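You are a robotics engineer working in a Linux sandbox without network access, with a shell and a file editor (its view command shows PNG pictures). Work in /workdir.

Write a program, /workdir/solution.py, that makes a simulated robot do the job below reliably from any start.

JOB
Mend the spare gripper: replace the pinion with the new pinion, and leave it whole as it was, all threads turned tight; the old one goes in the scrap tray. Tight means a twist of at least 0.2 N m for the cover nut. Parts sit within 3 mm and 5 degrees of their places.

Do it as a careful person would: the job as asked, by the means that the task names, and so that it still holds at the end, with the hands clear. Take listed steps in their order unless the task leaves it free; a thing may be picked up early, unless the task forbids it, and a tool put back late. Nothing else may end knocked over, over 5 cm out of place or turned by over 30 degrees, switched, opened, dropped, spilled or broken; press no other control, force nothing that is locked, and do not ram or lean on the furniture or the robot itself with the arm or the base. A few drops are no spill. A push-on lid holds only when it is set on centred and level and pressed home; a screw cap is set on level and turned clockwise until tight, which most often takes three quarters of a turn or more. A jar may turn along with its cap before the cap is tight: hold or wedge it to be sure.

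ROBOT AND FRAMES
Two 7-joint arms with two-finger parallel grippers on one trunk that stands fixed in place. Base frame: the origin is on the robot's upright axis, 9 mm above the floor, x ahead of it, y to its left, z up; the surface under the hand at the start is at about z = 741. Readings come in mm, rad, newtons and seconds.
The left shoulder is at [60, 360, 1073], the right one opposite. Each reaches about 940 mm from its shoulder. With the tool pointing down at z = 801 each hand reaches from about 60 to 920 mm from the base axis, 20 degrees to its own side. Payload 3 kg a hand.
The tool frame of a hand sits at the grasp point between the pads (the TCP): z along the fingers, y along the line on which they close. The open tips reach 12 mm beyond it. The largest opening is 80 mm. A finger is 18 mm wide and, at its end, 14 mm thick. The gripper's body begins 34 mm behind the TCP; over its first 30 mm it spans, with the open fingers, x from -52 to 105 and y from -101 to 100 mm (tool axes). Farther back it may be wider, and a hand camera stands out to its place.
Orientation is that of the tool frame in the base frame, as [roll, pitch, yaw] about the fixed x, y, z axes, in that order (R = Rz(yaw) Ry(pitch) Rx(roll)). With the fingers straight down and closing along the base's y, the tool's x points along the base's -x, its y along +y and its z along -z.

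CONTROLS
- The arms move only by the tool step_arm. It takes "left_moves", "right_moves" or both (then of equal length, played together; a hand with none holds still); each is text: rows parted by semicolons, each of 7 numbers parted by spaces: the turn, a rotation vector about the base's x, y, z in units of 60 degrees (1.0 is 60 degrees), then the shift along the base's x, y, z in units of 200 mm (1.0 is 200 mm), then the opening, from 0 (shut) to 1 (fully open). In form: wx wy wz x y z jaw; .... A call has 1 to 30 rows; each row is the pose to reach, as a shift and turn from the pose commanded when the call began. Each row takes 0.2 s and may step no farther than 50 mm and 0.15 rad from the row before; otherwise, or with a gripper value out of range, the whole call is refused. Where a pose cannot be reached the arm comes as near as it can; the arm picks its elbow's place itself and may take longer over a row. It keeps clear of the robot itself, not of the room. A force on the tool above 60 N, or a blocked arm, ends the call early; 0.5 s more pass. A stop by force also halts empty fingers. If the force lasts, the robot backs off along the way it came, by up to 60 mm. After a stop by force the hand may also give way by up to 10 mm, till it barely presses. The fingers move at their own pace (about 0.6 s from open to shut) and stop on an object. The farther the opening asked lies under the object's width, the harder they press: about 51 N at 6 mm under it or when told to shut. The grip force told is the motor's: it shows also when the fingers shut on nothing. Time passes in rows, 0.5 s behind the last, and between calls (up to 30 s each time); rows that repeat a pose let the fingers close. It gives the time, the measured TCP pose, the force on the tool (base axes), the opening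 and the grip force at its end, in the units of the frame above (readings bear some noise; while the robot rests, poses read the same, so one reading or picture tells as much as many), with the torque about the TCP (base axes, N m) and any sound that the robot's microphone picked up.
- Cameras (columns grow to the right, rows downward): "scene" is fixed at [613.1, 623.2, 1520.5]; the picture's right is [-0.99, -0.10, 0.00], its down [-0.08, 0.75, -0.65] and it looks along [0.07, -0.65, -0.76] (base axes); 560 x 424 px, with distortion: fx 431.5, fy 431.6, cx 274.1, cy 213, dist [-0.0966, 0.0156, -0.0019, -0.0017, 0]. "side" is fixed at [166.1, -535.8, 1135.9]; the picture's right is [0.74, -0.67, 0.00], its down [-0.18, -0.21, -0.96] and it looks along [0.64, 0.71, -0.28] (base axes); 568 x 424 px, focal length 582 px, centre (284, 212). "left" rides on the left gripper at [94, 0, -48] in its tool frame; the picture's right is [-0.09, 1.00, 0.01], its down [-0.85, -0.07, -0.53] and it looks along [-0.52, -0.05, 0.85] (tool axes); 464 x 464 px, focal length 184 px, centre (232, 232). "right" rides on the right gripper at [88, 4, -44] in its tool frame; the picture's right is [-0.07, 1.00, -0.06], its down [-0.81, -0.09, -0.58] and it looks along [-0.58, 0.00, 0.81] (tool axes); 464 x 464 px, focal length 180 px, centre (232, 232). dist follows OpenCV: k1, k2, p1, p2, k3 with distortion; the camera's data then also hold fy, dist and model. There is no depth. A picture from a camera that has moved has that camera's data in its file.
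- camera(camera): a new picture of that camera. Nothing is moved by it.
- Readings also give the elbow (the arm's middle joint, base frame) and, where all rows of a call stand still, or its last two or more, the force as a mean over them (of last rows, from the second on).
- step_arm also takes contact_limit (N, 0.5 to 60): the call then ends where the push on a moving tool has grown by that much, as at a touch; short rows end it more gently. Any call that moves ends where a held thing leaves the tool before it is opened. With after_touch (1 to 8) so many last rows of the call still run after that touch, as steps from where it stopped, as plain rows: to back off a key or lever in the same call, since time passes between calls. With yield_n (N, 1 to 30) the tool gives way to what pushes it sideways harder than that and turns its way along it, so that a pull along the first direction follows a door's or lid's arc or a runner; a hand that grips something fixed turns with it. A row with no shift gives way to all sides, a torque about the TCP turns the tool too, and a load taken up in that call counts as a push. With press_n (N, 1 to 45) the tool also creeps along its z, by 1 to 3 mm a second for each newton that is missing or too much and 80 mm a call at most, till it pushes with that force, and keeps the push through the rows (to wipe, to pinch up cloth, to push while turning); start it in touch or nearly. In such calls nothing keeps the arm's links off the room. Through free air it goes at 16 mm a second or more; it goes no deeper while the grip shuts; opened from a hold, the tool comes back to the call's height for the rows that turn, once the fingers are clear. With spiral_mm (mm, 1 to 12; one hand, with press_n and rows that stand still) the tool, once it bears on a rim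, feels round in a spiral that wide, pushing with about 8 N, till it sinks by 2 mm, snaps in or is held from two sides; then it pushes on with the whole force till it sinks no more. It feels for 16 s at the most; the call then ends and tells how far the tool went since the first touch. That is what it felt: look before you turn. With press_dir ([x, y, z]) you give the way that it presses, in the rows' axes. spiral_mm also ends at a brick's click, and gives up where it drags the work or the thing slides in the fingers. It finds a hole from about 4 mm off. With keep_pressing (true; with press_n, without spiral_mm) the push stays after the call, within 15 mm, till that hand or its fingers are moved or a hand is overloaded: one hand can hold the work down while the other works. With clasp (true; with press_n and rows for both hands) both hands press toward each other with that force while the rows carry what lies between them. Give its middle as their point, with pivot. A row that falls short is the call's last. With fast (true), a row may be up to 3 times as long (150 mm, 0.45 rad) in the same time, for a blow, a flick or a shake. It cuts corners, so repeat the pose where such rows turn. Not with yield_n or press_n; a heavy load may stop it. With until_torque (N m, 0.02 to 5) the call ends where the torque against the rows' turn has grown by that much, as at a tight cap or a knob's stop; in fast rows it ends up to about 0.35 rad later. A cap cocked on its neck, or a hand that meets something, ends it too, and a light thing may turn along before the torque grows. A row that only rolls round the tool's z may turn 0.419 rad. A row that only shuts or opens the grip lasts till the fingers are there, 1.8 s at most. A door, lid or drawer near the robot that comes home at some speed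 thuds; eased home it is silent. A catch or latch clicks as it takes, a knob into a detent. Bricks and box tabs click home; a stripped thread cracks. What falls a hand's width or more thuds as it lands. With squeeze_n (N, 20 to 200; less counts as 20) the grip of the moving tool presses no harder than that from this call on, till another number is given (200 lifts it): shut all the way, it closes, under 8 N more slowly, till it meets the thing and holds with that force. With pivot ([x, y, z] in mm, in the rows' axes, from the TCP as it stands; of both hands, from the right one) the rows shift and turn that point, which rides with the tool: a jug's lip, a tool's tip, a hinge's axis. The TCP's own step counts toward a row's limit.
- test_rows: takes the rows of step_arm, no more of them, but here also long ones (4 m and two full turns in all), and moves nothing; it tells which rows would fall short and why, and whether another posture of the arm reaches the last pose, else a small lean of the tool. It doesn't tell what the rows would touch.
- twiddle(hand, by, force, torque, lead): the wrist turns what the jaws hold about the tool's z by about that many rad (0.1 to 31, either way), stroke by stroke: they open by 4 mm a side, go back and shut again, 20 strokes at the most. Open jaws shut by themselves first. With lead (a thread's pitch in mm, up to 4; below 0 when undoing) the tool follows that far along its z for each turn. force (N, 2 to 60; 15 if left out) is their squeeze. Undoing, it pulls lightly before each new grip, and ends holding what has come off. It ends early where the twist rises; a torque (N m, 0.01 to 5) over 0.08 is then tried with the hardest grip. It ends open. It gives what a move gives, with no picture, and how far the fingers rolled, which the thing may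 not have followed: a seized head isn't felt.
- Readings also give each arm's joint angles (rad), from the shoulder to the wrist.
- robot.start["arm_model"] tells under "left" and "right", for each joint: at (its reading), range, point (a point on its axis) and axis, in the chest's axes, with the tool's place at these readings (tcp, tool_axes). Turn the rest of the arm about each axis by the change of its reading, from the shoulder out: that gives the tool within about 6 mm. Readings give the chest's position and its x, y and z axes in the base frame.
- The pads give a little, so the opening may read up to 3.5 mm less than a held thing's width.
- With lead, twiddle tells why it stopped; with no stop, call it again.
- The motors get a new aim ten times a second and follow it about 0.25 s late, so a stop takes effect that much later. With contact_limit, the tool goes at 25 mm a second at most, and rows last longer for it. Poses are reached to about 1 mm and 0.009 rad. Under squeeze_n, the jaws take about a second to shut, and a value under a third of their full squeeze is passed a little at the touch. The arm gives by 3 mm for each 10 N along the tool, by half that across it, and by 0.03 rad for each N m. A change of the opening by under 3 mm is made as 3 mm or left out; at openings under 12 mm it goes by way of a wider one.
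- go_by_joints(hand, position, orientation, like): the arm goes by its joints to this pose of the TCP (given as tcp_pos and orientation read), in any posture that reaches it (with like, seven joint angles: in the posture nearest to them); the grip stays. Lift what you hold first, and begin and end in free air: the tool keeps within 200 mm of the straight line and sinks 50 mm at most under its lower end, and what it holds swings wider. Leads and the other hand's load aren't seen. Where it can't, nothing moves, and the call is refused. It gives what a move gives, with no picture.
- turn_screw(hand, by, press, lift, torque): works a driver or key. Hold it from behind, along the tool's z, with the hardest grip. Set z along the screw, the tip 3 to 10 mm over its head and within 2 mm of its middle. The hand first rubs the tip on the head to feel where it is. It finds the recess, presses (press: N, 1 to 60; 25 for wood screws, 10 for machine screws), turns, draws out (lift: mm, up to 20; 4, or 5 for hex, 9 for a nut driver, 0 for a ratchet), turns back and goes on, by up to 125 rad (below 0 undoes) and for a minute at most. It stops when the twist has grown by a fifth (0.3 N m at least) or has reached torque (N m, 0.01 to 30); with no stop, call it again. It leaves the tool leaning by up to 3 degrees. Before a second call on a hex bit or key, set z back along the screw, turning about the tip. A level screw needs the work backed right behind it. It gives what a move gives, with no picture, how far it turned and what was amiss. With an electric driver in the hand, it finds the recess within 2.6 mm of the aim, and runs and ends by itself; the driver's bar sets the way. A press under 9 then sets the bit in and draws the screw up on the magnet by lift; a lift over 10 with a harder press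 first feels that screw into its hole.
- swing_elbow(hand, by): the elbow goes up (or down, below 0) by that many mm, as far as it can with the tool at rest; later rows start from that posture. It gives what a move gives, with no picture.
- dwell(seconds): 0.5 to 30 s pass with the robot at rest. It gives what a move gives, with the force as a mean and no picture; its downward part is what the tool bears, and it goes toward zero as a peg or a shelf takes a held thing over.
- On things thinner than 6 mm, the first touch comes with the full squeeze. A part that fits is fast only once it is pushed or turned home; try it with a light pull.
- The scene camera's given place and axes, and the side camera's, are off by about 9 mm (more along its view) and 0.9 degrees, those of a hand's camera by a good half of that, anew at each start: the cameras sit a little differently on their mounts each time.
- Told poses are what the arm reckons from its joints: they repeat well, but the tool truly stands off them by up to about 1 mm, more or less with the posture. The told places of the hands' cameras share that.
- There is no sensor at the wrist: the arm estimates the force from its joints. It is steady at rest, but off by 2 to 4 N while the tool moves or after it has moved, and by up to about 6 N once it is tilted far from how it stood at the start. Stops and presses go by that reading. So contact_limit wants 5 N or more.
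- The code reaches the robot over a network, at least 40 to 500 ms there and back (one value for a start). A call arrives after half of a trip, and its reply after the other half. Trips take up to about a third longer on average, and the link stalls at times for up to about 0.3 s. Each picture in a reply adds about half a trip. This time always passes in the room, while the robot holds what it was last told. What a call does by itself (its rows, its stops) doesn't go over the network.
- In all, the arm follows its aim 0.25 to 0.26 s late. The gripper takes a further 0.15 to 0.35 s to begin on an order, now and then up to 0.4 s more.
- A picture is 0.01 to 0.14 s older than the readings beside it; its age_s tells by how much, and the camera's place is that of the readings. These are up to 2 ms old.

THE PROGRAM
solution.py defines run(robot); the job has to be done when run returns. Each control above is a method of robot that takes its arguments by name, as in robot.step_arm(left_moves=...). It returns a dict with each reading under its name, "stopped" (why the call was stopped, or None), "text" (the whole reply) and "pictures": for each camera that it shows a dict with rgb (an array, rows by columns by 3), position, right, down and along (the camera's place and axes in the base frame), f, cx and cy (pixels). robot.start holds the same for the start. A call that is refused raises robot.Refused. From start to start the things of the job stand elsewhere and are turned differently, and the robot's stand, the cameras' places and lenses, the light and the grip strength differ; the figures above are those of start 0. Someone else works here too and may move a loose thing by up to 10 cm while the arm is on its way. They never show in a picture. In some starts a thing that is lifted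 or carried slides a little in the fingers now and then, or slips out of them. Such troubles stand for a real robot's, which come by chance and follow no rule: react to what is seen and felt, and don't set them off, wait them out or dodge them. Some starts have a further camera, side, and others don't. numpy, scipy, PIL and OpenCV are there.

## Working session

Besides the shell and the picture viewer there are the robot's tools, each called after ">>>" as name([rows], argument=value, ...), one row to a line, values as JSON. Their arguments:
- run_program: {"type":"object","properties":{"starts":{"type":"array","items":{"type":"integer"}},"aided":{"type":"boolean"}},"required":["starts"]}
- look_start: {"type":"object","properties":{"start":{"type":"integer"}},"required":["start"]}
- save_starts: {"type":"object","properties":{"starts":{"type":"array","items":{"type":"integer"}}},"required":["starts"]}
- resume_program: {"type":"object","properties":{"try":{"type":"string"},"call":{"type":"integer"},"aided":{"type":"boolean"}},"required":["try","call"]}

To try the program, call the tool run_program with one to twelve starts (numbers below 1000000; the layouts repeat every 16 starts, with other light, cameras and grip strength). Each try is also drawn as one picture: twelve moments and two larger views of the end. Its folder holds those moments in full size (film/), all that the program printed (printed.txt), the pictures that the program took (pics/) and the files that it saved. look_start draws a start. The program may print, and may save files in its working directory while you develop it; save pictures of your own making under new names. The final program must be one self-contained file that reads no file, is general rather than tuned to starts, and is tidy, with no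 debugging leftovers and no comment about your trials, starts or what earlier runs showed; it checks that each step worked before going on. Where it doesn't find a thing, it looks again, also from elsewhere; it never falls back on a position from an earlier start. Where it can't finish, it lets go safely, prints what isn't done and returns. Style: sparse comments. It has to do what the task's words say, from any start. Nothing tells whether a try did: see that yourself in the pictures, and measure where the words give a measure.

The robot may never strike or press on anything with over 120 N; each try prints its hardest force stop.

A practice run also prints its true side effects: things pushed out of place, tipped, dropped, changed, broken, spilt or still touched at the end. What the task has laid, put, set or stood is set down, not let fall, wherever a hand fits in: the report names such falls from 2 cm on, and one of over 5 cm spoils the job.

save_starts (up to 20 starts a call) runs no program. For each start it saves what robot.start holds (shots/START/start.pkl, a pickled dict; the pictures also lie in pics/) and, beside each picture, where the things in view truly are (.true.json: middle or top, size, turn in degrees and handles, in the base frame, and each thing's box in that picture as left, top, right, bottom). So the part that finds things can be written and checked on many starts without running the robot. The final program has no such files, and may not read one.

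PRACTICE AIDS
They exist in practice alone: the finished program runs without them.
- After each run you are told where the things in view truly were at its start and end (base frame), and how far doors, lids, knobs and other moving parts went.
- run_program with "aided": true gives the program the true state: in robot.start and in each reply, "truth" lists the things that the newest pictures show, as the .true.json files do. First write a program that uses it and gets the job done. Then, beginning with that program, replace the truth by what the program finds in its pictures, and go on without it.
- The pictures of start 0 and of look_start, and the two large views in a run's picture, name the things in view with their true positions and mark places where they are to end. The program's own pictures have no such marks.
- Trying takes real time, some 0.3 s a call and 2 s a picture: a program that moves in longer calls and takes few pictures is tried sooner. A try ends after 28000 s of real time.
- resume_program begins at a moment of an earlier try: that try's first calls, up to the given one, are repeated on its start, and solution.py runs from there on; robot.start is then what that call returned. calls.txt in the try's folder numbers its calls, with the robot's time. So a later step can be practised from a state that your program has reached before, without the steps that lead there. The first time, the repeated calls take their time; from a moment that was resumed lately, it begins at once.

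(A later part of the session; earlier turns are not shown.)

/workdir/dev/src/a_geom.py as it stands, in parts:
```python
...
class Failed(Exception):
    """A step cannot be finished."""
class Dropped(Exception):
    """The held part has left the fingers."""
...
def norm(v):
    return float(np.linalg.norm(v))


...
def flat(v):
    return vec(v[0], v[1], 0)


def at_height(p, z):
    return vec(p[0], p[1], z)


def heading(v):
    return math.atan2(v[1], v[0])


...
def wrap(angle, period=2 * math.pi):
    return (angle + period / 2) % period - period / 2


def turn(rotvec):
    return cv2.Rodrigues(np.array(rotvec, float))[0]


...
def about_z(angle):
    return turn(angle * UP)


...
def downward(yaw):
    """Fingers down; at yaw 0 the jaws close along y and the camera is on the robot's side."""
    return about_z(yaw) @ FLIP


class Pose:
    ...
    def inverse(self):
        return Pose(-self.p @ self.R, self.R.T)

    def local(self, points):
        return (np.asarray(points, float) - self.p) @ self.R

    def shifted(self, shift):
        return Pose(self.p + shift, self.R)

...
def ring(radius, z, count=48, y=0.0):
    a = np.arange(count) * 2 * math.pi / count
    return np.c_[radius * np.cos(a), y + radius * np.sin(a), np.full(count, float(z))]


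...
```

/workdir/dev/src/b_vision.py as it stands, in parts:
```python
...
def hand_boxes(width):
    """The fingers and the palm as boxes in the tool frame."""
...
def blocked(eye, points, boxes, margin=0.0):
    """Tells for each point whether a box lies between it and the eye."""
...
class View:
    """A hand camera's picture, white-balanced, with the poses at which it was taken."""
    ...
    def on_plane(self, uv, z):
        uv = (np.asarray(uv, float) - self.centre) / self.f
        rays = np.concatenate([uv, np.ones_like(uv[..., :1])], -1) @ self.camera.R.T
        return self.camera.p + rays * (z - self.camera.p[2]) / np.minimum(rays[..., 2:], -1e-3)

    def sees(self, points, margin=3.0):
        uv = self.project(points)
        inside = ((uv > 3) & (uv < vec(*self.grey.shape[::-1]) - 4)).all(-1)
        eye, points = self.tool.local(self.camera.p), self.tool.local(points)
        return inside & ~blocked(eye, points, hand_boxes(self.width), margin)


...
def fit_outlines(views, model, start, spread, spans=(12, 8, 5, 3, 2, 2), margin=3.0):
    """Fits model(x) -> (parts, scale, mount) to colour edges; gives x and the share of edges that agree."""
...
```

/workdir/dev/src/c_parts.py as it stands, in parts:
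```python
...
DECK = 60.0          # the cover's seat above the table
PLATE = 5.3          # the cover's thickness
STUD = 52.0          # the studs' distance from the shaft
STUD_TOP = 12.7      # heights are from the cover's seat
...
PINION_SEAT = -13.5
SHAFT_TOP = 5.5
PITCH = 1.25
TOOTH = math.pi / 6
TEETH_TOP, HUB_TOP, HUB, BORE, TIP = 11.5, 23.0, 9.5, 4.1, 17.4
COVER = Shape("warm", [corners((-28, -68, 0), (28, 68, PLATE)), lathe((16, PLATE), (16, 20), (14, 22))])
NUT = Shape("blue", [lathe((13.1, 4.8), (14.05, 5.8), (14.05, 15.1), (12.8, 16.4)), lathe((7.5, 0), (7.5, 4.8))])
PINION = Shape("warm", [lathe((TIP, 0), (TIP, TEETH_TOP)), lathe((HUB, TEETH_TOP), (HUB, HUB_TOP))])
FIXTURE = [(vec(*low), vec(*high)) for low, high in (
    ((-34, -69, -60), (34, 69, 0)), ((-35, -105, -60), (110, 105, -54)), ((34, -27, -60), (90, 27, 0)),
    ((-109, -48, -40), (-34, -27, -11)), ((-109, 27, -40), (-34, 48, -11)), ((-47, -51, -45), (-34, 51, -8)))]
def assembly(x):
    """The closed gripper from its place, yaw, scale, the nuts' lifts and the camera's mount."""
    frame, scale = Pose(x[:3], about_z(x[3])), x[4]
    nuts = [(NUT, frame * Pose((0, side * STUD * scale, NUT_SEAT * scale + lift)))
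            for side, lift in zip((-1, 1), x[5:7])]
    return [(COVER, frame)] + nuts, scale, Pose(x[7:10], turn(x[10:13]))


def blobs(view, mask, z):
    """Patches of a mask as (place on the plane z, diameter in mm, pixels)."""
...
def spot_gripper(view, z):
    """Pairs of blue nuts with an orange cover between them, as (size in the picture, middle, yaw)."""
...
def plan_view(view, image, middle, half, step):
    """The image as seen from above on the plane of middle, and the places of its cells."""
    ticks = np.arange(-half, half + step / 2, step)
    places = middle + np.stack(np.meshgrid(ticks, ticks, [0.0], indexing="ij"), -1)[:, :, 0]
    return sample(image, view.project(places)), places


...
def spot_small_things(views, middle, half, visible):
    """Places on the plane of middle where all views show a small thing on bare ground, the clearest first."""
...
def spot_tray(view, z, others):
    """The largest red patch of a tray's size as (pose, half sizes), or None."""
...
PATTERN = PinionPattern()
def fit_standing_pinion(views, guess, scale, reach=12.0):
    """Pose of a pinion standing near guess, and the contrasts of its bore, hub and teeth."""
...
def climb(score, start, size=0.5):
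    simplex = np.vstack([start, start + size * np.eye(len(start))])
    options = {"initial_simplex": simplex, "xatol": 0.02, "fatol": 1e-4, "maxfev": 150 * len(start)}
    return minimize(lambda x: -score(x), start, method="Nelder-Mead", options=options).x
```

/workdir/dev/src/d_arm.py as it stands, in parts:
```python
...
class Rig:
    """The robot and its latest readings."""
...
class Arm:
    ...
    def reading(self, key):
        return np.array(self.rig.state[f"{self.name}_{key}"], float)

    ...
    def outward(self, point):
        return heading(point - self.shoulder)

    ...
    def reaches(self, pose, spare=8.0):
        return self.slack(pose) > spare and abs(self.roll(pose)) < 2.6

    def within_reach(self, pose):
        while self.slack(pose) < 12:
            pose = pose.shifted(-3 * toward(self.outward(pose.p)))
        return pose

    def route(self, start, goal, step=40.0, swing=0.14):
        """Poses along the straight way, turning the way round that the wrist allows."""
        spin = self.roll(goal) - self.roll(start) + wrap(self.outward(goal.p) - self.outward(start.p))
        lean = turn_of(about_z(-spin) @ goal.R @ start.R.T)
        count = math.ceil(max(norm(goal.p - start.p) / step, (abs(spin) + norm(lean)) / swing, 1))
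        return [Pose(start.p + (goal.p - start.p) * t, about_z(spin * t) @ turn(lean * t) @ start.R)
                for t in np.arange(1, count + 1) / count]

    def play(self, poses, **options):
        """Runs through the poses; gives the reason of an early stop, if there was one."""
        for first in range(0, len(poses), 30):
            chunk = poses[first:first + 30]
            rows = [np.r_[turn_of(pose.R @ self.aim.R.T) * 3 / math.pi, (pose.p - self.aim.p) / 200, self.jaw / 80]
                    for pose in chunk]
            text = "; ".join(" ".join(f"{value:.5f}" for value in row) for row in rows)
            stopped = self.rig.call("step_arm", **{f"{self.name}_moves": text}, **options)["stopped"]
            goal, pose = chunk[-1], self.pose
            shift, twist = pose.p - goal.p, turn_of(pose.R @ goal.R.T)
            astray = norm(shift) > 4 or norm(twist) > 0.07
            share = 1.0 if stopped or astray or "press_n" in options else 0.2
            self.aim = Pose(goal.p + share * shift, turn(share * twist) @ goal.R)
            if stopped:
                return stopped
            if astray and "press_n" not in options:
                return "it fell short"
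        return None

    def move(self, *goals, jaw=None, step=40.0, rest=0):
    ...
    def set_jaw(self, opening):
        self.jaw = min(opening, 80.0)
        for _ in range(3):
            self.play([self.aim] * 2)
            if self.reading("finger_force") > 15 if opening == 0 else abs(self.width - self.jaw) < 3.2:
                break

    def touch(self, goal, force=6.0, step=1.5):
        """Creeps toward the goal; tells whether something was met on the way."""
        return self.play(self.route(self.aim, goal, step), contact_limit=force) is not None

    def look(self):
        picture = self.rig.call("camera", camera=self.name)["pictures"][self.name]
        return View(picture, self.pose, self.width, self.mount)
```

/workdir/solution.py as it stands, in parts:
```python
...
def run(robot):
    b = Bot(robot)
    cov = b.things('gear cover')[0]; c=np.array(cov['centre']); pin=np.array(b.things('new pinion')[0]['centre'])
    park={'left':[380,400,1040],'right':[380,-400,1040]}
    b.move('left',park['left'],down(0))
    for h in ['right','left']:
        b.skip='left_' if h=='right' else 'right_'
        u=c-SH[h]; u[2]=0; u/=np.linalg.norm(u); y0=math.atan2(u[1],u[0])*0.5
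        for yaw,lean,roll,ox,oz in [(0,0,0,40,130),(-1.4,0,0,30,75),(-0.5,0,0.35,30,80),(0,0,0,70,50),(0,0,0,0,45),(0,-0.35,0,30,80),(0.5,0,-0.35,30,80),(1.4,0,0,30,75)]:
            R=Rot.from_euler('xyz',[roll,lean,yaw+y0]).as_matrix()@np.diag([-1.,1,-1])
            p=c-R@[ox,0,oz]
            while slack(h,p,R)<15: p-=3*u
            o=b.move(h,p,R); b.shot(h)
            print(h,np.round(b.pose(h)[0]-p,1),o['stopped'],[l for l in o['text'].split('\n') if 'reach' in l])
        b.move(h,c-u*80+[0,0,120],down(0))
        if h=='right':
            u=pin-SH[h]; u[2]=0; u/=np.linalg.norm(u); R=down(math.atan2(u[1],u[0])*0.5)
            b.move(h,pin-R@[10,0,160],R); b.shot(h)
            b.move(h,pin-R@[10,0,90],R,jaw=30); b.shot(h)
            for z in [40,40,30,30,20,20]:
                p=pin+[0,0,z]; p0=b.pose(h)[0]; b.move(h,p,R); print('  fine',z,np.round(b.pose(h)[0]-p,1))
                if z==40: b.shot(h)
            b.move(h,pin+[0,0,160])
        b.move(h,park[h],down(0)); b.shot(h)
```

```bash
cd /workdir/dev; cat >> src/c_parts.py <<'E'


class Part:
    """A loose part; `waist` is the diameter that is gripped, `tips` the fingertips' height above its foot."""
    shape, waist, tips, symmetry = None, 0.0, 0.0, math.pi / 12

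    def __init__(self, name, scale, pose):
        self.name, self.scale, self.pose = name, scale, pose
        self.points = self.shape.points * scale
        self.radius = np.hypot(*self.points.T[:2]).max()
        self.height = self.points[:, 2].max()
        self.opening = self.waist * scale + 9

    def grasp(self, foot, yaw, lean=0.0):
        R = about_z(yaw) @ turn((0, -lean, 0)) @ FLIP
        return Pose(foot + UP * (self.tips * self.scale + 5.5 + 9 * math.sin(abs(lean))) - 7 * R[:, 2], R)

    def fit(self, views, place, spread, spans):
        def model(x):
            return [(self.shape, place(x))], self.scale, None

        x, agree = fit_outlines(views, model, np.zeros(len(spread)), spread, spans)
        return place(x), agree

    def fit_standing(self, views, guess):
        """The part's pose if the views show it upright close to the guess."""
        pose, agree = self.fit(views, lambda x: Pose(guess.p + flat(x), about_z(guess.yaw + x[2])), (20, 20, 0.3),
                               (16, 10, 5, 3, 2, 2))
        return pose if agree > 0.6 else None

    def fit_held(self, view, grip):
        """The part's pose in the tool frame, if it is close to the grip given."""
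        def place(x):
            return view.tool * Pose(x[:3] + (0, 0, 7), turn((0, x[3], x[4]))) * grip.shifted((0, 0, -7))

        pose, agree = self.fit([view], place, (6, 1, 6, 0.2, 0.2), (14, 10, 5, 3, 2, 2))
        return view.tool.inverse() * pose if agree > 0.55 else None


class Nut(Part):
    shape, waist, tips = NUT, 28.1, 4.5


class Cover(Part):
    shape, waist, tips, symmetry = COVER, 32.0, PLATE + 2.5, 2 * math.pi


class Pinion(Part):
    shape, waist, tips, symmetry = PINION, 2 * HUB, -PINION_SEAT, TOOTH

    def fit_standing(self, views, guess):
        pose, (bore, hub, teeth) = fit_standing_pinion(views, guess.p, self.scale)
        return pose if bore > 0.3 and teeth > 0.1 else None

    def fit_held(self, view, grip):
        def place(x):
            return view.tool * Pose(x[:3] + (0, 0, 7), turn((0, x[3] / 14, 0))) * grip.shifted((0, 0, -7)) \
                * Pose(R=about_z(x[4] / 14))

        def contrasts(x):
            return PATTERN.contrasts(view, place(x), self.scale, weights)

        weights = PATTERN.weights(view, view.tool * grip, self.scale)
        x = climb(lambda x: contrasts(x) @ (0.5, 1, 1) - 0.004 * x @ x, np.zeros(5))
        bore, hub, teeth = contrasts(x)
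        return view.tool.inverse() * place(x) if bore > 0.3 and teeth > 0.1 else None
E
cat > src/e_bench.py <<'E'


# ---------------------------------------------------------------- moving about the bench

def box_cloud(low, high, step=7.0):
    """Points on the top and the sides of a box."""
    grid = np.stack(np.meshgrid(*(np.linspace(a, b, 2 + int((b - a) / step)) for a, b in zip(low, high))), -1)
    outer = np.ones(grid.shape[:3], bool)
    outer[1:-1, 1:-1, :-1] = False
    return grid[outer]


def clearance(tool, boxes, cloud):
    points = tool.local(cloud)
    gaps = (np.maximum(np.maximum(low - points, points - high), 0) for low, high in boxes)
    return math.sqrt(min((gap ** 2).sum(1).min() for gap in gaps))


def body_boxes(opening):
    return hand_boxes(opening) + [(vec(-52, -50, -200), vec(110, 50, -34))]


class Bench:
    """Knows where things are, and picks, carries and sets down parts."""

    def __init__(self, robot):
        self.rig = Rig(robot)
        self.arms = [Arm(self.rig, "left"), Arm(self.rig, "right")]
        self.parts, self.overviews = [], []
        self.frame = self.scale = self.table = self.tray = None

    # ------------------------------------------------------------ surveying

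    def spot_work(self):
        start = self.rig.state
        views = [View(start["pictures"][arm.name], arm.pose, arm.width) for arm in self.arms]
        for arm in self.arms:
            arm.move(arm.home)
        for arm, shift in itertools.product(self.arms, ((150, 250), (250, 350), (250, 50))):
            found = [place for view in views for place in spot_gripper(view, NUTS_ABOUT)]
            if found:
                _, middle, yaw = max(found, key=lambda place: place[0])
                return Pose(middle - 20 * UP, about_z(yaw))
            arm.move(arm.home.shifted((shift[0], -arm.side * shift[1], 0)))
            views = [arm.look()]
            arm.move(arm.home)
        raise Failed("the spare gripper is not to be seen")

    def calibrate(self, arm, frame):
        """Measures the closed gripper from all sides, and with it the mount of the hand's camera."""
        def look(yaw, pitch, roll, x, z):
            R = Rotation.from_euler("xyz", (roll, pitch, yaw + arm.outward(frame.p) / 2)).as_matrix() @ FLIP
            arm.move(arm.within_reach(Pose(frame.p + 11 * UP - R @ (x, 0, z), R)))
            return arm.look()

        views = [look(0, 0, 0, 40, 150)]
        found = spot_gripper(views[0], frame.p[2] + 20)
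        if found:
            _, middle, yaw = min(found, key=lambda place: norm(place[1] - frame.p))
            frame = Pose(middle - 20 * UP, about_z(yaw))
        views += [look(0.5, 0, -0.35, 30, 110), look(-0.5, 0, 0.35, 30, 110)]
        spread = (20, 20, 20, 0.2, 0.1, 2, 2, 8, 8, 10, 0.015, 0.015, 0.015)
        x, _ = fit_outlines(views, assembly, np.r_[frame.p, frame.yaw, 1, np.zeros(8)], spread, (16, 12, 8, 5, 3), 5)
        frame = Pose(x[:3], about_z(x[3]))
        views += [look(*stand) for stand in ((-1.4, 0, 0, 30, 75), (0, 0, 0, 70, 55), (0, 0, 0, 0, 50),
                                             (0, -0.35, 0, 30, 80), (1.4, 0, 0, 30, 75))]
        x, agree = fit_outlines(views, assembly, np.r_[x[:5], np.zeros(8)], spread, (16, 12, 8, 5, 3, 2, 2), 5)
        arm.move(arm.aim.shifted(60 * UP), arm.home)
        if agree > 0.65:
            arm.frame, arm.mount = Pose(x[:3], about_z(x[3])), assembly(x)[2]
        return x

    def survey(self):
        frame, fits = self.spot_work(), []
        for arm in self.arms * 3:
            if arm.mount is None:
                x = self.calibrate(arm, frame)
                if arm.mount is not None:
                    frame = arm.frame
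                    fits.append(x)
        if len(fits) < 2:
            raise Failed("the spare gripper could not be measured")
        x = np.mean(fits, axis=0)
        self.frame, self.scale = Pose(x[:3], about_z(x[3])), x[4]
        self.table = x[2] - DECK * self.scale
        self.fixture = self.frame(np.vstack([box_cloud(at_height(low, -DECK), high) for low, high in FIXTURE]
                                            + [ring(4, STUD_TOP, 6, y) for y in (-STUD, STUD)]) * self.scale)
        return [pose for _, pose in assembly(x)[0]]

    def overview(self, arm):
        """Pictures of the arm's half of the bench from three places."""
        views = []
        for back, out in ((110, 60), (90, 250), (270, 220)):
            place = at_height(self.frame.p + (-back, arm.side * out, 0), self.table + 220)
            self.travel(arm, arm.within_reach(Pose(place, downward(0))), jaw=80)
            views.append(arm.look())
        self.overviews = self.overviews[-3:] + views
        return views

    def visible(self, view, places):
        boxes = FIXTURE + [(vec(-30, -70, 0), vec(30, 70, 25)), (vec(-35, -105, -60), vec(110, 105, -46))]
        eye, points = self.frame.local(view.camera.p) / self.scale, self.frame.local(places) / self.scale
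        return view.sees(places, 5) & ~blocked(eye, points, boxes, 5)

    def look_at(self, arm, place, distance, yaw=0.0):
        R = downward(arm.outward(place) / 2 + yaw)
        pose = arm.within_reach(Pose(place - R @ (10, 0, distance), R))
        while clearance(pose, body_boxes(80), self.obstacles()) < 15:
            pose = pose.shifted(10 * UP)
        self.travel(arm, pose, jaw=80)
        return arm.look()

    def nearest_arm(self, *places):
        return min(self.arms, key=lambda arm: max(norm(flat(place - arm.shoulder)) for place in places))

    def sightings(self, part, views):
        """Places where the overview pictures may show the part."""
        if isinstance(part, Pinion):
            middle = at_height(np.mean([view.tool.p for view in views], axis=0) + (60, 0, 0), self.table + 14)
            return [Pose(place) for _, place in spot_small_things(views, middle, 350, self.visible)[:5]]
        found = []
        for view in views:
            for place, size, pixels in blobs(view, view.colour[part.shape.colour] > 0.5, self.table + 9):
                if 1.1 < size / part.radius < 3 and self.visible(view, place):
                    spread = np.cov(view.on_plane(pixels, place[2])[:, :2].T)
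                    yaw = part.pose.yaw + wrap(heading(np.linalg.eigh(spread)[1][:, 0]) - part.pose.yaw, math.pi)
                    if all(norm(place - pose.p) > 20 for pose in found):
                        found.append(Pose(place, about_z(yaw)))
        return sorted(found, key=lambda pose: norm(pose.p - part.pose.p))[:5]

    def find(self, part):
        """Searches the bench for a part that is not where it was last seen."""
        first = self.nearest_arm(part.pose.p) if part.pose else self.arms[1]
        for arm in sorted(self.arms, key=lambda arm: arm is not first) * 2:
            for guess in self.sightings(part, self.overview(arm)):
                taken = any(other is not part and other.pose and norm(flat(other.pose.p - guess.p)) < 20
                            for other in self.parts)
                if taken or norm(flat(guess.p - arm.shoulder)) > 900:
                    continue
                guess = Pose(at_height(guess.p, self.table), guess.R)
                pose = part.fit_standing([self.look_at(arm, guess.p, distance) for distance in (170, 120)], guess)
                if pose:
                    part.pose = pose
                    return
        raise Failed(f"the {part.name} is not to be found")

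    def find_tray(self):
        others = [part.pose(part.points * 1.2) for part in self.parts if isinstance(part, Cover)]
        for arm in self.arms * 2:
            for view in self.overview(arm):
                seen = spot_tray(view, self.table + 20, others)
                if seen and (seen := spot_tray(self.look_at(arm, seen[0].p, 170), self.table + 20, others)):
                    self.tray = seen
                    return
        raise Failed("the scrap tray is not to be found")

    # ------------------------------------------------------------ planning

    def obstacles(self, but=None):
        clouds = [self.fixture] + [part.pose(box_cloud(part.points.min(0), part.points.max(0)))
                                   if isinstance(part, Cover) and part.pose.p[2] < self.table + 20
                                   else part.pose(part.points) for part in self.parts if part.pose and part is not but]
        if self.tray:
            pose, half = self.tray
            cloud = box_cloud(vec(*-half, -20), vec(*half, 10))
            clouds.append(pose(cloud[(np.abs(cloud[:, :2]) > half - 1).any(1)]))
        return np.vstack(clouds)

    def awkwardness(self, arm, tool, part, cloud):
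        if not arm.reaches(tool):
            return math.inf
        room = clearance(tool, body_boxes(part.opening), cloud)
        return abs(wrap(tool.yaw - self.frame.yaw)) + 40 / (0.5 + min(room, 16))

    def lean_for(self, arm, part, places, swing=0.3):
        """The least lean with which the arm holds the part at all the places."""
        for lean in np.arange(0, 0.41, 0.04):
            if all(arm.reaches(part.grasp(place, arm.outward(place) + swing, lean), 12) for place in places):
                return lean
        return math.inf

    def free_spot(self, part, near, arms):
        """A bare place on the table with room for the hand, as close to `near` as may be."""
        bumps, step = [], 5.0
        for view in self.overviews:
            grey, places = plan_view(view, cv2.blur(view.grey, (3, 3)), at_height(self.frame.p, self.table), 400, step)
            bumps.append(np.where(self.visible(view, places), np.hypot(*np.gradient(np.log(grey + 0.1))), 1.0))
        bare = ndimage.distance_transform_edt(np.min(bumps, axis=0) < 0.05) * step
        cloud = self.obstacles(part)
        spots = places[::3, ::3][bare[::3, ::3] > part.radius + 12]
        for spot in sorted(spots, key=lambda spot: norm(flat(spot - near))):
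            tool = part.grasp(spot, self.frame.yaw)
            if (self.frame.local(spot)[0] < 0 and all(arm.reaches(tool, 25) for arm in arms)
                    and np.hypot(*(cloud - spot).T[:2]).min() > part.radius + 45
                    and clearance(tool, body_boxes(part.opening), cloud) > 15):
                return spot
        raise Failed(f"there is no free place for the {part.name}")

    # ------------------------------------------------------------ handling

    def retire(self, arm):
        if norm(arm.aim.p - arm.home.p) > 10:
            arm.move(Pose(at_height(arm.aim.p, max(arm.aim.p[2], self.table + 160)), arm.aim.R), arm.home)

    def travel(self, arm, goal, jaw=None):
        """Goes up as far as needed, across, and down to the goal."""
        self.retire(self.arms[arm is self.arms[0]])
        cloud, boxes = self.obstacles(arm.part), body_boxes(max(arm.width, jaw or 0))
        z = max(arm.aim.p[2], goal.p[2])
        if arm.part:
            held = arm.grip(arm.part.points)
            boxes.append((held.min(0), held.max(0)))
        z = max(z, self.table + (held[:, 2].max() + 14 if arm.part else 60))
        while True:
            ends = [Pose(at_height(pose.p, z), pose.R) for pose in (arm.aim, goal)]
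            if all(clearance(pose, boxes, cloud) > 10 for pose in arm.route(*ends, 15)):
                break
            z += 5
        if jaw is not None and abs(jaw - arm.jaw) > 1 and z > arm.aim.p[2] + 1:
            arm.move(ends[0])
        arm.move(ends[0], ends[0], ends[1], ends[1], goal, jaw=jaw, step=20 if arm.part else 40)

    def pick(self, part, destination=None, arm=None):
        """Grips a part that stands on the table; gives the arm that holds it."""
        for _ in range(6):
            places = [part.pose.p] + ([] if destination is None else [destination])
            hand = arm if arm and self.lean_for(arm, part, places) < 0.3 else self.nearest_arm(*places)
            if self.lean_for(hand, part, places) > 0.3:
                hand, places = self.nearest_arm(places[0]), places[:1]
            tool = self.best_grasp(hand, part, self.lean_for(hand, part, places))
            self.travel(hand, tool.shifted(32 * UP), jaw=part.opening)
            pose = part.fit_standing([hand.look()], part.pose)
            if pose is None:
                self.find(part)
                continue
            tool, part.pose = tool.shifted(pose.p - part.pose.p), pose
            if self.grip(hand, part, tool):
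                return hand
        raise Failed(f"the {part.name} could not be gripped")

    def best_grasp(self, arm, part, lean):
        if math.isinf(lean):
            raise Failed(f"the {part.name} is out of reach")
        cloud = self.obstacles(part)
        ahead = part.pose.yaw if isinstance(part, Cover) else self.frame.yaw
        tools = [part.grasp(part.pose.p, ahead + yaw, lean) for yaw in np.radians(range(-180, 180, 10))]
        return min(tools, key=lambda tool: self.awkwardness(arm, tool, part, cloud))

    def grip(self, arm, part, tool):
        arm.move(tool.shifted(16 * UP))
        if not arm.touch(tool, 9, 3) or arm.aim.p[2] < tool.p[2] + 3:
            arm.set_jaw(0)
            if -3.5 < arm.width - part.waist * part.scale < 2:
                arm.part, arm.grip = part, arm.pose.inverse() * part.pose
                arm.grip.p[1] = 0
                arm.seen = part.fit_held(arm.look(), arm.grip)
                return True
            arm.set_jaw(part.opening)
        arm.move(tool.shifted(32 * UP))
        return False

    def release(self, arm):
        part, arm.part = arm.part, None
        pose = arm.pose * arm.grip
        part.pose = Pose(pose.p, about_z(pose.yaw))
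        arm.set_jaw(part.opening)
        arm.move(arm.aim.shifted(32 * UP), step=15)

    def bring(self, arm, goal, above, symmetry=None):
        """Carries the held part over its goal; gives the tool's pose for the part to be at the goal."""
        part, cloud = arm.part, self.obstacles(arm.part)
        goals = [goal * Pose(R=about_z(yaw)) for yaw in np.arange(0, 6.28, symmetry or part.symmetry)]
        goal = min(goals, key=lambda pose: self.awkwardness(arm, pose * arm.grip.inverse(), part, cloud))
        self.travel(arm, goal.shifted(above * UP) * arm.grip.inverse())
        part.fit_held(arm.look(), arm.grip)
        return goal * arm.grip.inverse()

    def set_down(self, arm, spot):
        tool = self.bring(arm, Pose(spot, self.frame.R), 14)
        self.lower(arm, tool)
        self.release(arm)

    def lower(self, arm, tool):
        """Lowers the held part till it bears on something; gives how far above the tool pose that is."""
        for _ in range(3):
            if not arm.touch(tool.shifted(-6 * UP)):
                break
            if arm.pose.p[2] < tool.p[2] + 2.5:
                break
        return arm.pose.p[2] - tool.p[2]

    def put_aside(self, arm, arms=None):
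        part = arm.part
        self.set_down(arm, self.free_spot(part, arm.aim.p, arms or [arm]))
        part.pose.p[2] = self.table
E
sed -i 's/^PITCH = 1.25/NUTS_ABOUT = 826.0    # a first guess at the nuts'"'"' height in the base frame\nPITCH = 1.25/' src/c_parts.py
```

```text
(no output)
```

```bash
cd /workdir/dev; cat > src/f_job.py <<'E'


# ---------------------------------------------------------------- the repair

class Repair(Bench):
    def place_on(self, arm, y, z):
        """A pose on the gripper's middle line, as this arm has measured it."""
        return arm.frame * Pose(vec(0, y, z) * self.scale)

    def look_around(self):
        cover, *nuts = self.survey()
        self.cover = Cover("cover", self.scale, cover)
        self.nuts = {side: Nut(f"{name} cover nut", self.scale, pose)
                     for side, name, pose in zip((-1, 1), ("right", "left"), nuts)}
        self.old = Pinion("old pinion", self.scale, self.frame.shifted(PINION_SEAT * self.scale * UP))
        self.new = Pinion("new pinion", self.scale, None)
        self.parts = [self.cover, *self.nuts.values(), self.old, self.new]
        self.find_tray()
        self.find(self.new)

    # ------------------------------------------------------------ nuts

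    def strokes(self, arm, nut, foot):
        """The lean, and the yaws between which the hand turns a nut."""
        if all(arm.reaches(nut.grasp(foot, self.frame.yaw + yaw)) for yaw in (-1.2, 1.2)):
            return 0.0, self.frame.yaw - 1.2, self.frame.yaw + 1.2
        lean = self.lean_for(arm, nut, [foot], 0.8)
        if math.isinf(lean):
            raise Failed(f"the {nut.name} is out of reach")
        return lean, arm.outward(foot) - 0.8, arm.outward(foot) + 0.8

    def regrip(self, arm, nut, tool):
        arm.move(arm.aim.shifted(15 * UP), tool.shifted(15 * UP), tool.shifted(15 * UP), tool, step=8)
        arm.set_jaw(0)
        if abs(arm.width - nut.waist * self.scale) > 4:
            raise Failed(f"the {nut.name} is not between the fingers")

    def screw(self, arm, foot, angle, step=0.13, **options):
        """Turns the gripped nut about its stud, following the thread; gives the angle turned."""
        start, count = arm.aim, math.ceil(abs(angle) / step)
        arm.play([Pose(foot + UP * PITCH * a / math.tau, about_z(a)) * start.shifted(-foot)
                  for a in np.linspace(0, angle, count + 1)[1:]], **options)
        return wrap(arm.aim.yaw - start.yaw)

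    def remove_nut(self, side):
        nut = self.nuts[side]
        arm = self.nearest_arm(nut.pose.p)
        seat = self.place_on(arm, side * STUD, NUT_SEAT).p
        lift = self.frame.local(nut.pose.p)[2] - NUT_SEAT * self.scale
        lean, low, high = self.strokes(arm, nut, seat)
        self.travel(arm, nut.grasp(seat + (lift + 20) * UP, low, lean), jaw=nut.opening)
        for _ in range(30):
            self.regrip(arm, nut, nut.grasp(seat + lift * UP, low, lean))
            lift = min(lift + PITCH * self.screw(arm, seat, high - low) / math.tau, 6 * self.scale)
            if lift > 3:
                held = arm.aim
                if not arm.touch(held.shifted(9 * UP), 8):
                    arm.part, arm.grip = nut, held.inverse() * Pose(seat + lift * UP)
                    arm.seen = nut.fit_held(arm.look(), arm.grip)
                    return self.put_aside(arm)
                arm.move(held)
            arm.set_jaw(nut.opening)
        raise Failed(f"the {nut.name} does not come off")

    def fit_nut(self, side):
        nut = self.nuts[side]
        arm = self.nearest_arm(self.frame((0, side * STUD, 0)))
        seat = self.place_on(arm, side * STUD, NUT_SEAT).p
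        self.pick(nut, seat, arm)
        lift = 5.3 * self.scale
        tool = self.bring(arm, Pose(seat + lift * UP), 12)
        self.lower(arm, tool)
        lean, low, high = self.strokes(arm, nut, seat)
        arm.part = None
        arm.set_jaw(nut.opening)
        for _ in range(30):
            self.regrip(arm, nut, nut.grasp(seat + lift * UP, high, lean))
            turned = self.screw(arm, seat, low - high, until_torque=0.35)
            lift = max(lift + PITCH * turned / math.tau, 0)
            loaded = arm.reading("torque")[2]
            arm.set_jaw(nut.opening)
            twist = loaded - arm.reading("torque")[2]
            print("STROKE", round(turned, 2), round(lift, 2), loaded, round(twist, 2))
            if twist > 0.3 and lift < 1:
                break
        nut.pose = Pose(seat)
        arm.move(arm.aim.shifted(32 * UP))
        arm.look()

    # ------------------------------------------------------------ cover and pinions

    def take_out(self, part, height, destination=None):
        places = [part.pose.p] + ([] if destination is None else [destination])
        arm = self.nearest_arm(*places)
        part.pose = self.place_on(arm, 0, height)
        tool = self.best_grasp(arm, part, self.lean_for(arm, part, places))
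        self.travel(arm, tool.shifted(32 * UP), jaw=part.opening)
        arm.look()
        if not any(self.grip(arm, part, tool) for _ in range(3)):
            raise Failed(f"the {part.name} could not be gripped")
        if arm.touch(tool.shifted(22 * UP), 40, 3):
            raise Failed(f"the {part.name} is stuck")
        return arm

    def remove_cover(self):
        self.put_aside(self.take_out(self.cover, 0))

    def scrap_pinion(self):
        floor = at_height(self.tray[0].p, self.table + 4)
        arm = self.take_out(self.old, PINION_SEAT, floor)
        self.set_down(arm, floor)
        arm.look()

    def fit_pinion(self):
        arm = self.pick(self.new, self.frame.p)
        tool = self.bring(arm, self.place_on(arm, 0, PINION_SEAT), 30)
        if self.lower(arm, tool) > 3:
            arm.play([arm.aim] * 3, press_n=10, spiral_mm=3, press_dir=[0, 0, -1])
        self.release(arm)
        arm.look()

    def fit_cover(self):
        arm = self.pick(self.cover, self.frame.p)
        tool = self.bring(arm, self.place_on(arm, 0, 0), 24)
        if self.lower(arm, tool) > 3:
            arm.play([arm.aim] * 3, press_n=10, spiral_mm=3, press_dir=[0, 0, -1])
        self.release(arm)
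        arm.look()


def run(robot):
    job = Repair(robot)
    job.look_around()
    job.remove_nut(-1)
    job.remove_nut(1)
    job.remove_cover()
    job.scrap_pinion()
    job.fit_pinion()
    job.fit_cover()
    job.fit_nut(-1)
    job.fit_nut(1)
    for arm in job.arms:
        job.retire(arm)
E
python - <<'E'
import re
p='/workdir/dev/src/d_arm.py'; s=open(p).read()
s=s.replace('''            if stopped:
                return stopped
''','''            if self.part and self.width < 0.5 * self.part.waist:
                raise Dropped()
            if stopped:
                return stopped
''')
open(p,'w').write(s)
E
cat > debug.py <<'E'


# ================================================================ development only
import pickle, time, traceback
np.set_printoptions(suppress=True, precision=1, linewidth=200)
_D = {"n": 0, "truth": {}, "shots": [], "depth": 0}


def _f(v):
    if isinstance(v, Pose):
        return "P(%s %s)" % (np.round(v.p, 1), np.round(Rotation.from_matrix(v.R if v.R[2, 2] > 0 else v.R @ FLIP).as_euler("xyz", degrees=True), 1))
    if isinstance(v, (Arm, Part)):
        return v.name
    if isinstance(v, View):
        return "V%s" % getattr(v, "n", "")
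    if isinstance(v, (list, tuple)):
        return "[" + ", ".join(_f(a) for a in v[:8]) + "]"
    if isinstance(v, float):
        return "%.2f" % v
    if isinstance(v, np.ndarray):
        return np.array2string(v, precision=2 if v.size and np.abs(v).max() < 5 else 1) if v.size < 20 else "arr"
    if callable(v):
        return getattr(v, "__name__", "fn")
    return str(v)


def _log(*a):
    print("%4d" % _D["n"], " " * _D["depth"], *a)


def _trace(owner, name, enter=True, args=True):
    fn = getattr(owner, name) if owner else globals()[name]

    def wrapped(*a, **k):
        shown = ", ".join(_f(v) for v in a if not isinstance(v, Bench)) if args else ""
        if enter:
            _log(">", name, shown, "t=%.0f" % _D.get("t", 0))
        _D["depth"] += 1
        try:
            out = fn(*a, **k)
        except Exception as e:
            _log("!", name, repr(e))
            raise
        finally:
            _D["depth"] -= 1
        if out is not None or not enter:
            _log("<", name, "" if enter else shown, "=", _f(out))
        return out
    wrapped.__name__ = name
    if owner:
        setattr(owner, name, wrapped)
    else:
        globals()[name] = wrapped


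_call = Rig.call


def _dcall(self, control, **k):
    o = _call(self, control, **k)
    _D["n"] += 1
    _D["t"] = o.get("t", _D.get("t", 0))
    _D["reply"] = o
    extra = [l for l in o["text"].split("\n") if l.strip() and not l.startswith(("left_", "right_", "chest", "t:"))]
    if control != "camera" and (extra or o["stopped"]):
        h = "left" if "left_moves" in k else "right"
        _log("  ~", h, {a: b for a, b in k.items() if "moves" not in a}, " | ".join(extra)[:330], o.get(h + "_tcp_pos"), "F", o.get(h + "_force"), "T", o.get(h + "_torque"), "w", o.get(h + "_width"))
    return o


Rig.call = _dcall
_look = Arm.look


def _dlook(self):
    v = _look(self)
    o = _D["reply"]
    v.n = len(_D["shots"])
    p = dict(o["pictures"][self.name])
    p.update(cam=self.name, tcp=v.tool.p, R=v.tool.R, width=v.width, truth=o.get("truth"), call=_D["n"],
             mount=self.mount and (self.mount.p, self.mount.R), part=self.part and self.part.name, grip=self.part and (self.grip.p, self.grip.R))
    _D["shots"].append(p)
    news = []
    for t in o.get("truth") or []:
        if "centre" in t:
            key = (t["name"], tuple(t["centre"]), t["yaw"], t.get("tilt"))
            if key not in _D["truth"]:
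                _D["truth"][key] = 1
                rel = v.tool.local(t["centre"])
                news.append("%s %s y%s t%s" % (t["name"], [int(c) for c in t["centre"]], int(t["yaw"]), t.get("tilt")) + (" rel%s" % np.round(rel, 1) if norm(rel) < 30 else ""))
    if news:
        _log("  TRUE V%d" % v.n, "; ".join(news))
    return v


Arm.look = _dlook
for _n in TRACE_IN:
    for _c in (Bench, Repair):
        if _n in vars(_c):
            _trace(_c, _n)
for _n in TRACE_OUT:
    for _c in (Bench, Repair, Part, Pinion, Nut, Cover, Arm):
        if _n in vars(_c):
            _trace(_c, _n, False, _n not in ("fit",))
    if _n in globals():
        _trace(None, _n, False, False)
_run, _init = run, Bench.__init__


def _dinit(self, robot):
    _D["job"] = self
    _init(self, robot)


Bench.__init__ = _dinit


def run(robot):
    t0 = time.process_time()
    try:
        _run(robot)
    except Exception:
        print("CRASH", traceback.format_exc()[-900:])
    j = _D["job"]
    print("END calls", _D["n"], "pics", len(_D["shots"]), "t", _D.get("t"), "cpu %.0f" % (time.process_time() - t0))
    pickle.dump(_D["shots"], open("shots.pkl", "wb"))
    pickle.dump({"scale": j.scale, "table": j.table, "frame": j.frame and (j.frame.p, j.frame.R),
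                 "arms": {a.name: a.frame and (a.frame.p, a.frame.R, a.mount.p, a.mount.R) for a in j.arms}}, open("job.pkl", "wb"))
E
cat > build.py <<'E'
import glob,sys
src=''.join(open(f).read() for f in sorted(glob.glob('/workdir/dev/src/*.py')))
if 'final' not in sys.argv:
    src+='\n'+open('/workdir/dev/trace.py').read()+open('/workdir/dev/debug.py').read()
    for f in sys.argv[1:]: src+=open('/workdir/dev/'+f).read()
compile(src,'s','exec'); open('/workdir/solution.py','w').write(src); print(len(src.split('\n')),'lines')
E
sed -i 's/trace.py/tracelist.py/' build.py
cat > tracelist.py <<'E'
TRACE_IN = "find find_tray remove_nut fit_nut remove_cover scrap_pinion fit_pinion fit_cover pick".split()
TRACE_OUT = "spot_work calibrate sightings free_spot best_grasp grip bring lower fit fit_held fit_standing_pinion spot_tray strokes".split()
E
python build.py; df -h /workdir | tail -1
```

```text
1201 lines
/dev/vda        252G  1.9G   80G   3% /
```

>>> run_program(starts=[2], aided=true)

```text
start 2: the program ran to its end; ended at 1055 s after 443 calls; force stops 0; side effects: gr cover is still touched; picture: runs/015_start2/film.png
truly, at the start (base frame, mm): new pinion middle [612.0, -257.0, 762.0], turned 148.0 degrees; gear cover middle [641.0, -31.0, 817.0], turned -85.0 degrees; cover nut middle [637.0, 17.0, 821.0], turned -116.0 degrees; cover nut middle [645.0, -79.0, 821.0], turned -78.0 degrees; scrap tray inside top [623.0, 232.0, 755.0], turned -105.0 degrees; scrap tray middle [623.0, 232.0, 765.0], turned -105.0 degrees; gripper leaflet middle [885.0, 45.0, 889.0], turned -86.0 degrees
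truly, at the end (base frame, mm): new pinion middle [641.0, -31.0, 805.0], turned 154.0 degrees; gear cover middle [641.0, -30.0, 817.0], turned -85.0 degrees; cover nut middle [637.0, 17.0, 824.0], turned 48.0 degrees; cover nut middle [645.0, -79.0, 820.0], turned 128.0 degrees; pinion middle [624.0, 233.0, 766.0], turned -85.0 degrees; scrap tray inside top [623.0, 232.0, 755.0], turned -105.0 degrees; scrap tray middle [623.0, 232.0, 765.0], turned -105.0 degrees; gripper leaflet middle [885.0, 45.0, 889.0], turned -86.0 degrees
 -0.6] T [-0.17, -0.13, -0.1] w 35.4
STROKE -1.15 3.39 -0.09 0.01
 435     ~ left {} left joints allow a turn about the tool's z of: [4.887, -1.745] [637.1, 18.3, 831.5] F [-0.1, 0.9, 0.9] T [-0.27, -0.14, -0.09] w 35.4
 436     ~ left {} left joints allow a turn about the tool's z of: [4.887, -1.745] [637.0, 17.9, 831.7] F [0.2, 0.3, 0.6] T [-0.32, -0.14, -0.11] w 24.6
 437     ~ left {'until_torque': 0.35} left joints allow a turn about the tool's z of: [3.316, -3.316] [637.2, 18.1, 831.3] F [1.2, 0.7, 0.0] T [-0.41, -0.07, -0.23] w 24.6
 438     ~ left {} left joints allow a turn about the tool's z of: [3.316, -3.316] [637.2, 18.1, 831.3] F [1.2, 0.9, -0.2] T [-0.41, -0.06, -0.23] w 34.8
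STROKE -1.6 3.07 -0.23 0.0
 439     ~ left {} left joints allow a turn about the tool's z of: [4.887, -1.745] [637.1, 17.5, 831.6] F [0.4, 0.2, 1.8] T [-0.18, -0.17, -0.1] w 34.8
 440     ~ left {} left joints allow a turn about the tool's z of: [4.887, -1.745] [636.9, 17.9, 832.0] F [0.6, 1.9, 2.0] T [-0.28, -0.07, -0.18] w 24.6
 441     ~ left {'until_torque': 0.35} left joints allow a turn about the tool's z of: [3.316, -3.316] [637.1, 18.2, 831.6] F [0.7, 0.7, 1.3] T [-0.24, 0.05, -0.14] w 24.6
 442     ~ left {} left joints allow a turn about the tool's z of: [3.316, -3.316] [637.1, 18.3, 831.6] F [0.1, 0.9, 0.9] T [-0.21, -0.02, -0.16] w 34.8
STROKE -1.6 2.75 -0.14 0.02
 443     ~ left {} left joints allow a turn about the tool's z of: [4.887, -1.745] [637.4, 16.9, 836.8] F [-1.8, 1.5, 12.1] T [-0.36, 0.14, -0.16] w 34.5
 443   ! fit_nut Failed('the left arm did not get there: it fell short')
CRASH Traceback (most recent call last):
  File "solution.py", line 1193, in run
    _run(robot)
    ~~~~^^^^^^^
  File "solution.py", line 1067, in run
    job.fit_nut(1)
    ~~~~~~~~~~~^^^
  File "solution.py", line 1112, in wrapped
    out = fn(*a, **k)
  File "solution.py", line 1003, in fit_nut
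    self.regrip(arm, nut, nut.grasp(seat + lift * UP, high, lean))
    ~~~~~~~~~~~^^^^^^^^^^^^^^^^^^^^^^^^^^^^^^^^^^^^^^^^^^^^^^^^^^^
  File "solution.py", line 959, in regrip
    arm.move(arm.aim.shifted(15 * UP), tool.shifted(15 * UP), tool.shifted(15 * UP), tool, step=8)
    ~~~~~~~~^^^^^^^^^^^^^^^^^^^^^^^^^^^^^^^^^^^^^^^^^^^^^^^^^^^^^^^^^^^^^^^^^^^^^^^^^^^^^^^^^^^^^^
  File "solution.py", line 616, in move
    raise Failed(f"the {self.name} arm did not get there: {trouble}")
<run_path>.Failed: the left arm did not get there: it fell short

END calls 443 pics 51 t 1055.0 cpu 6
```

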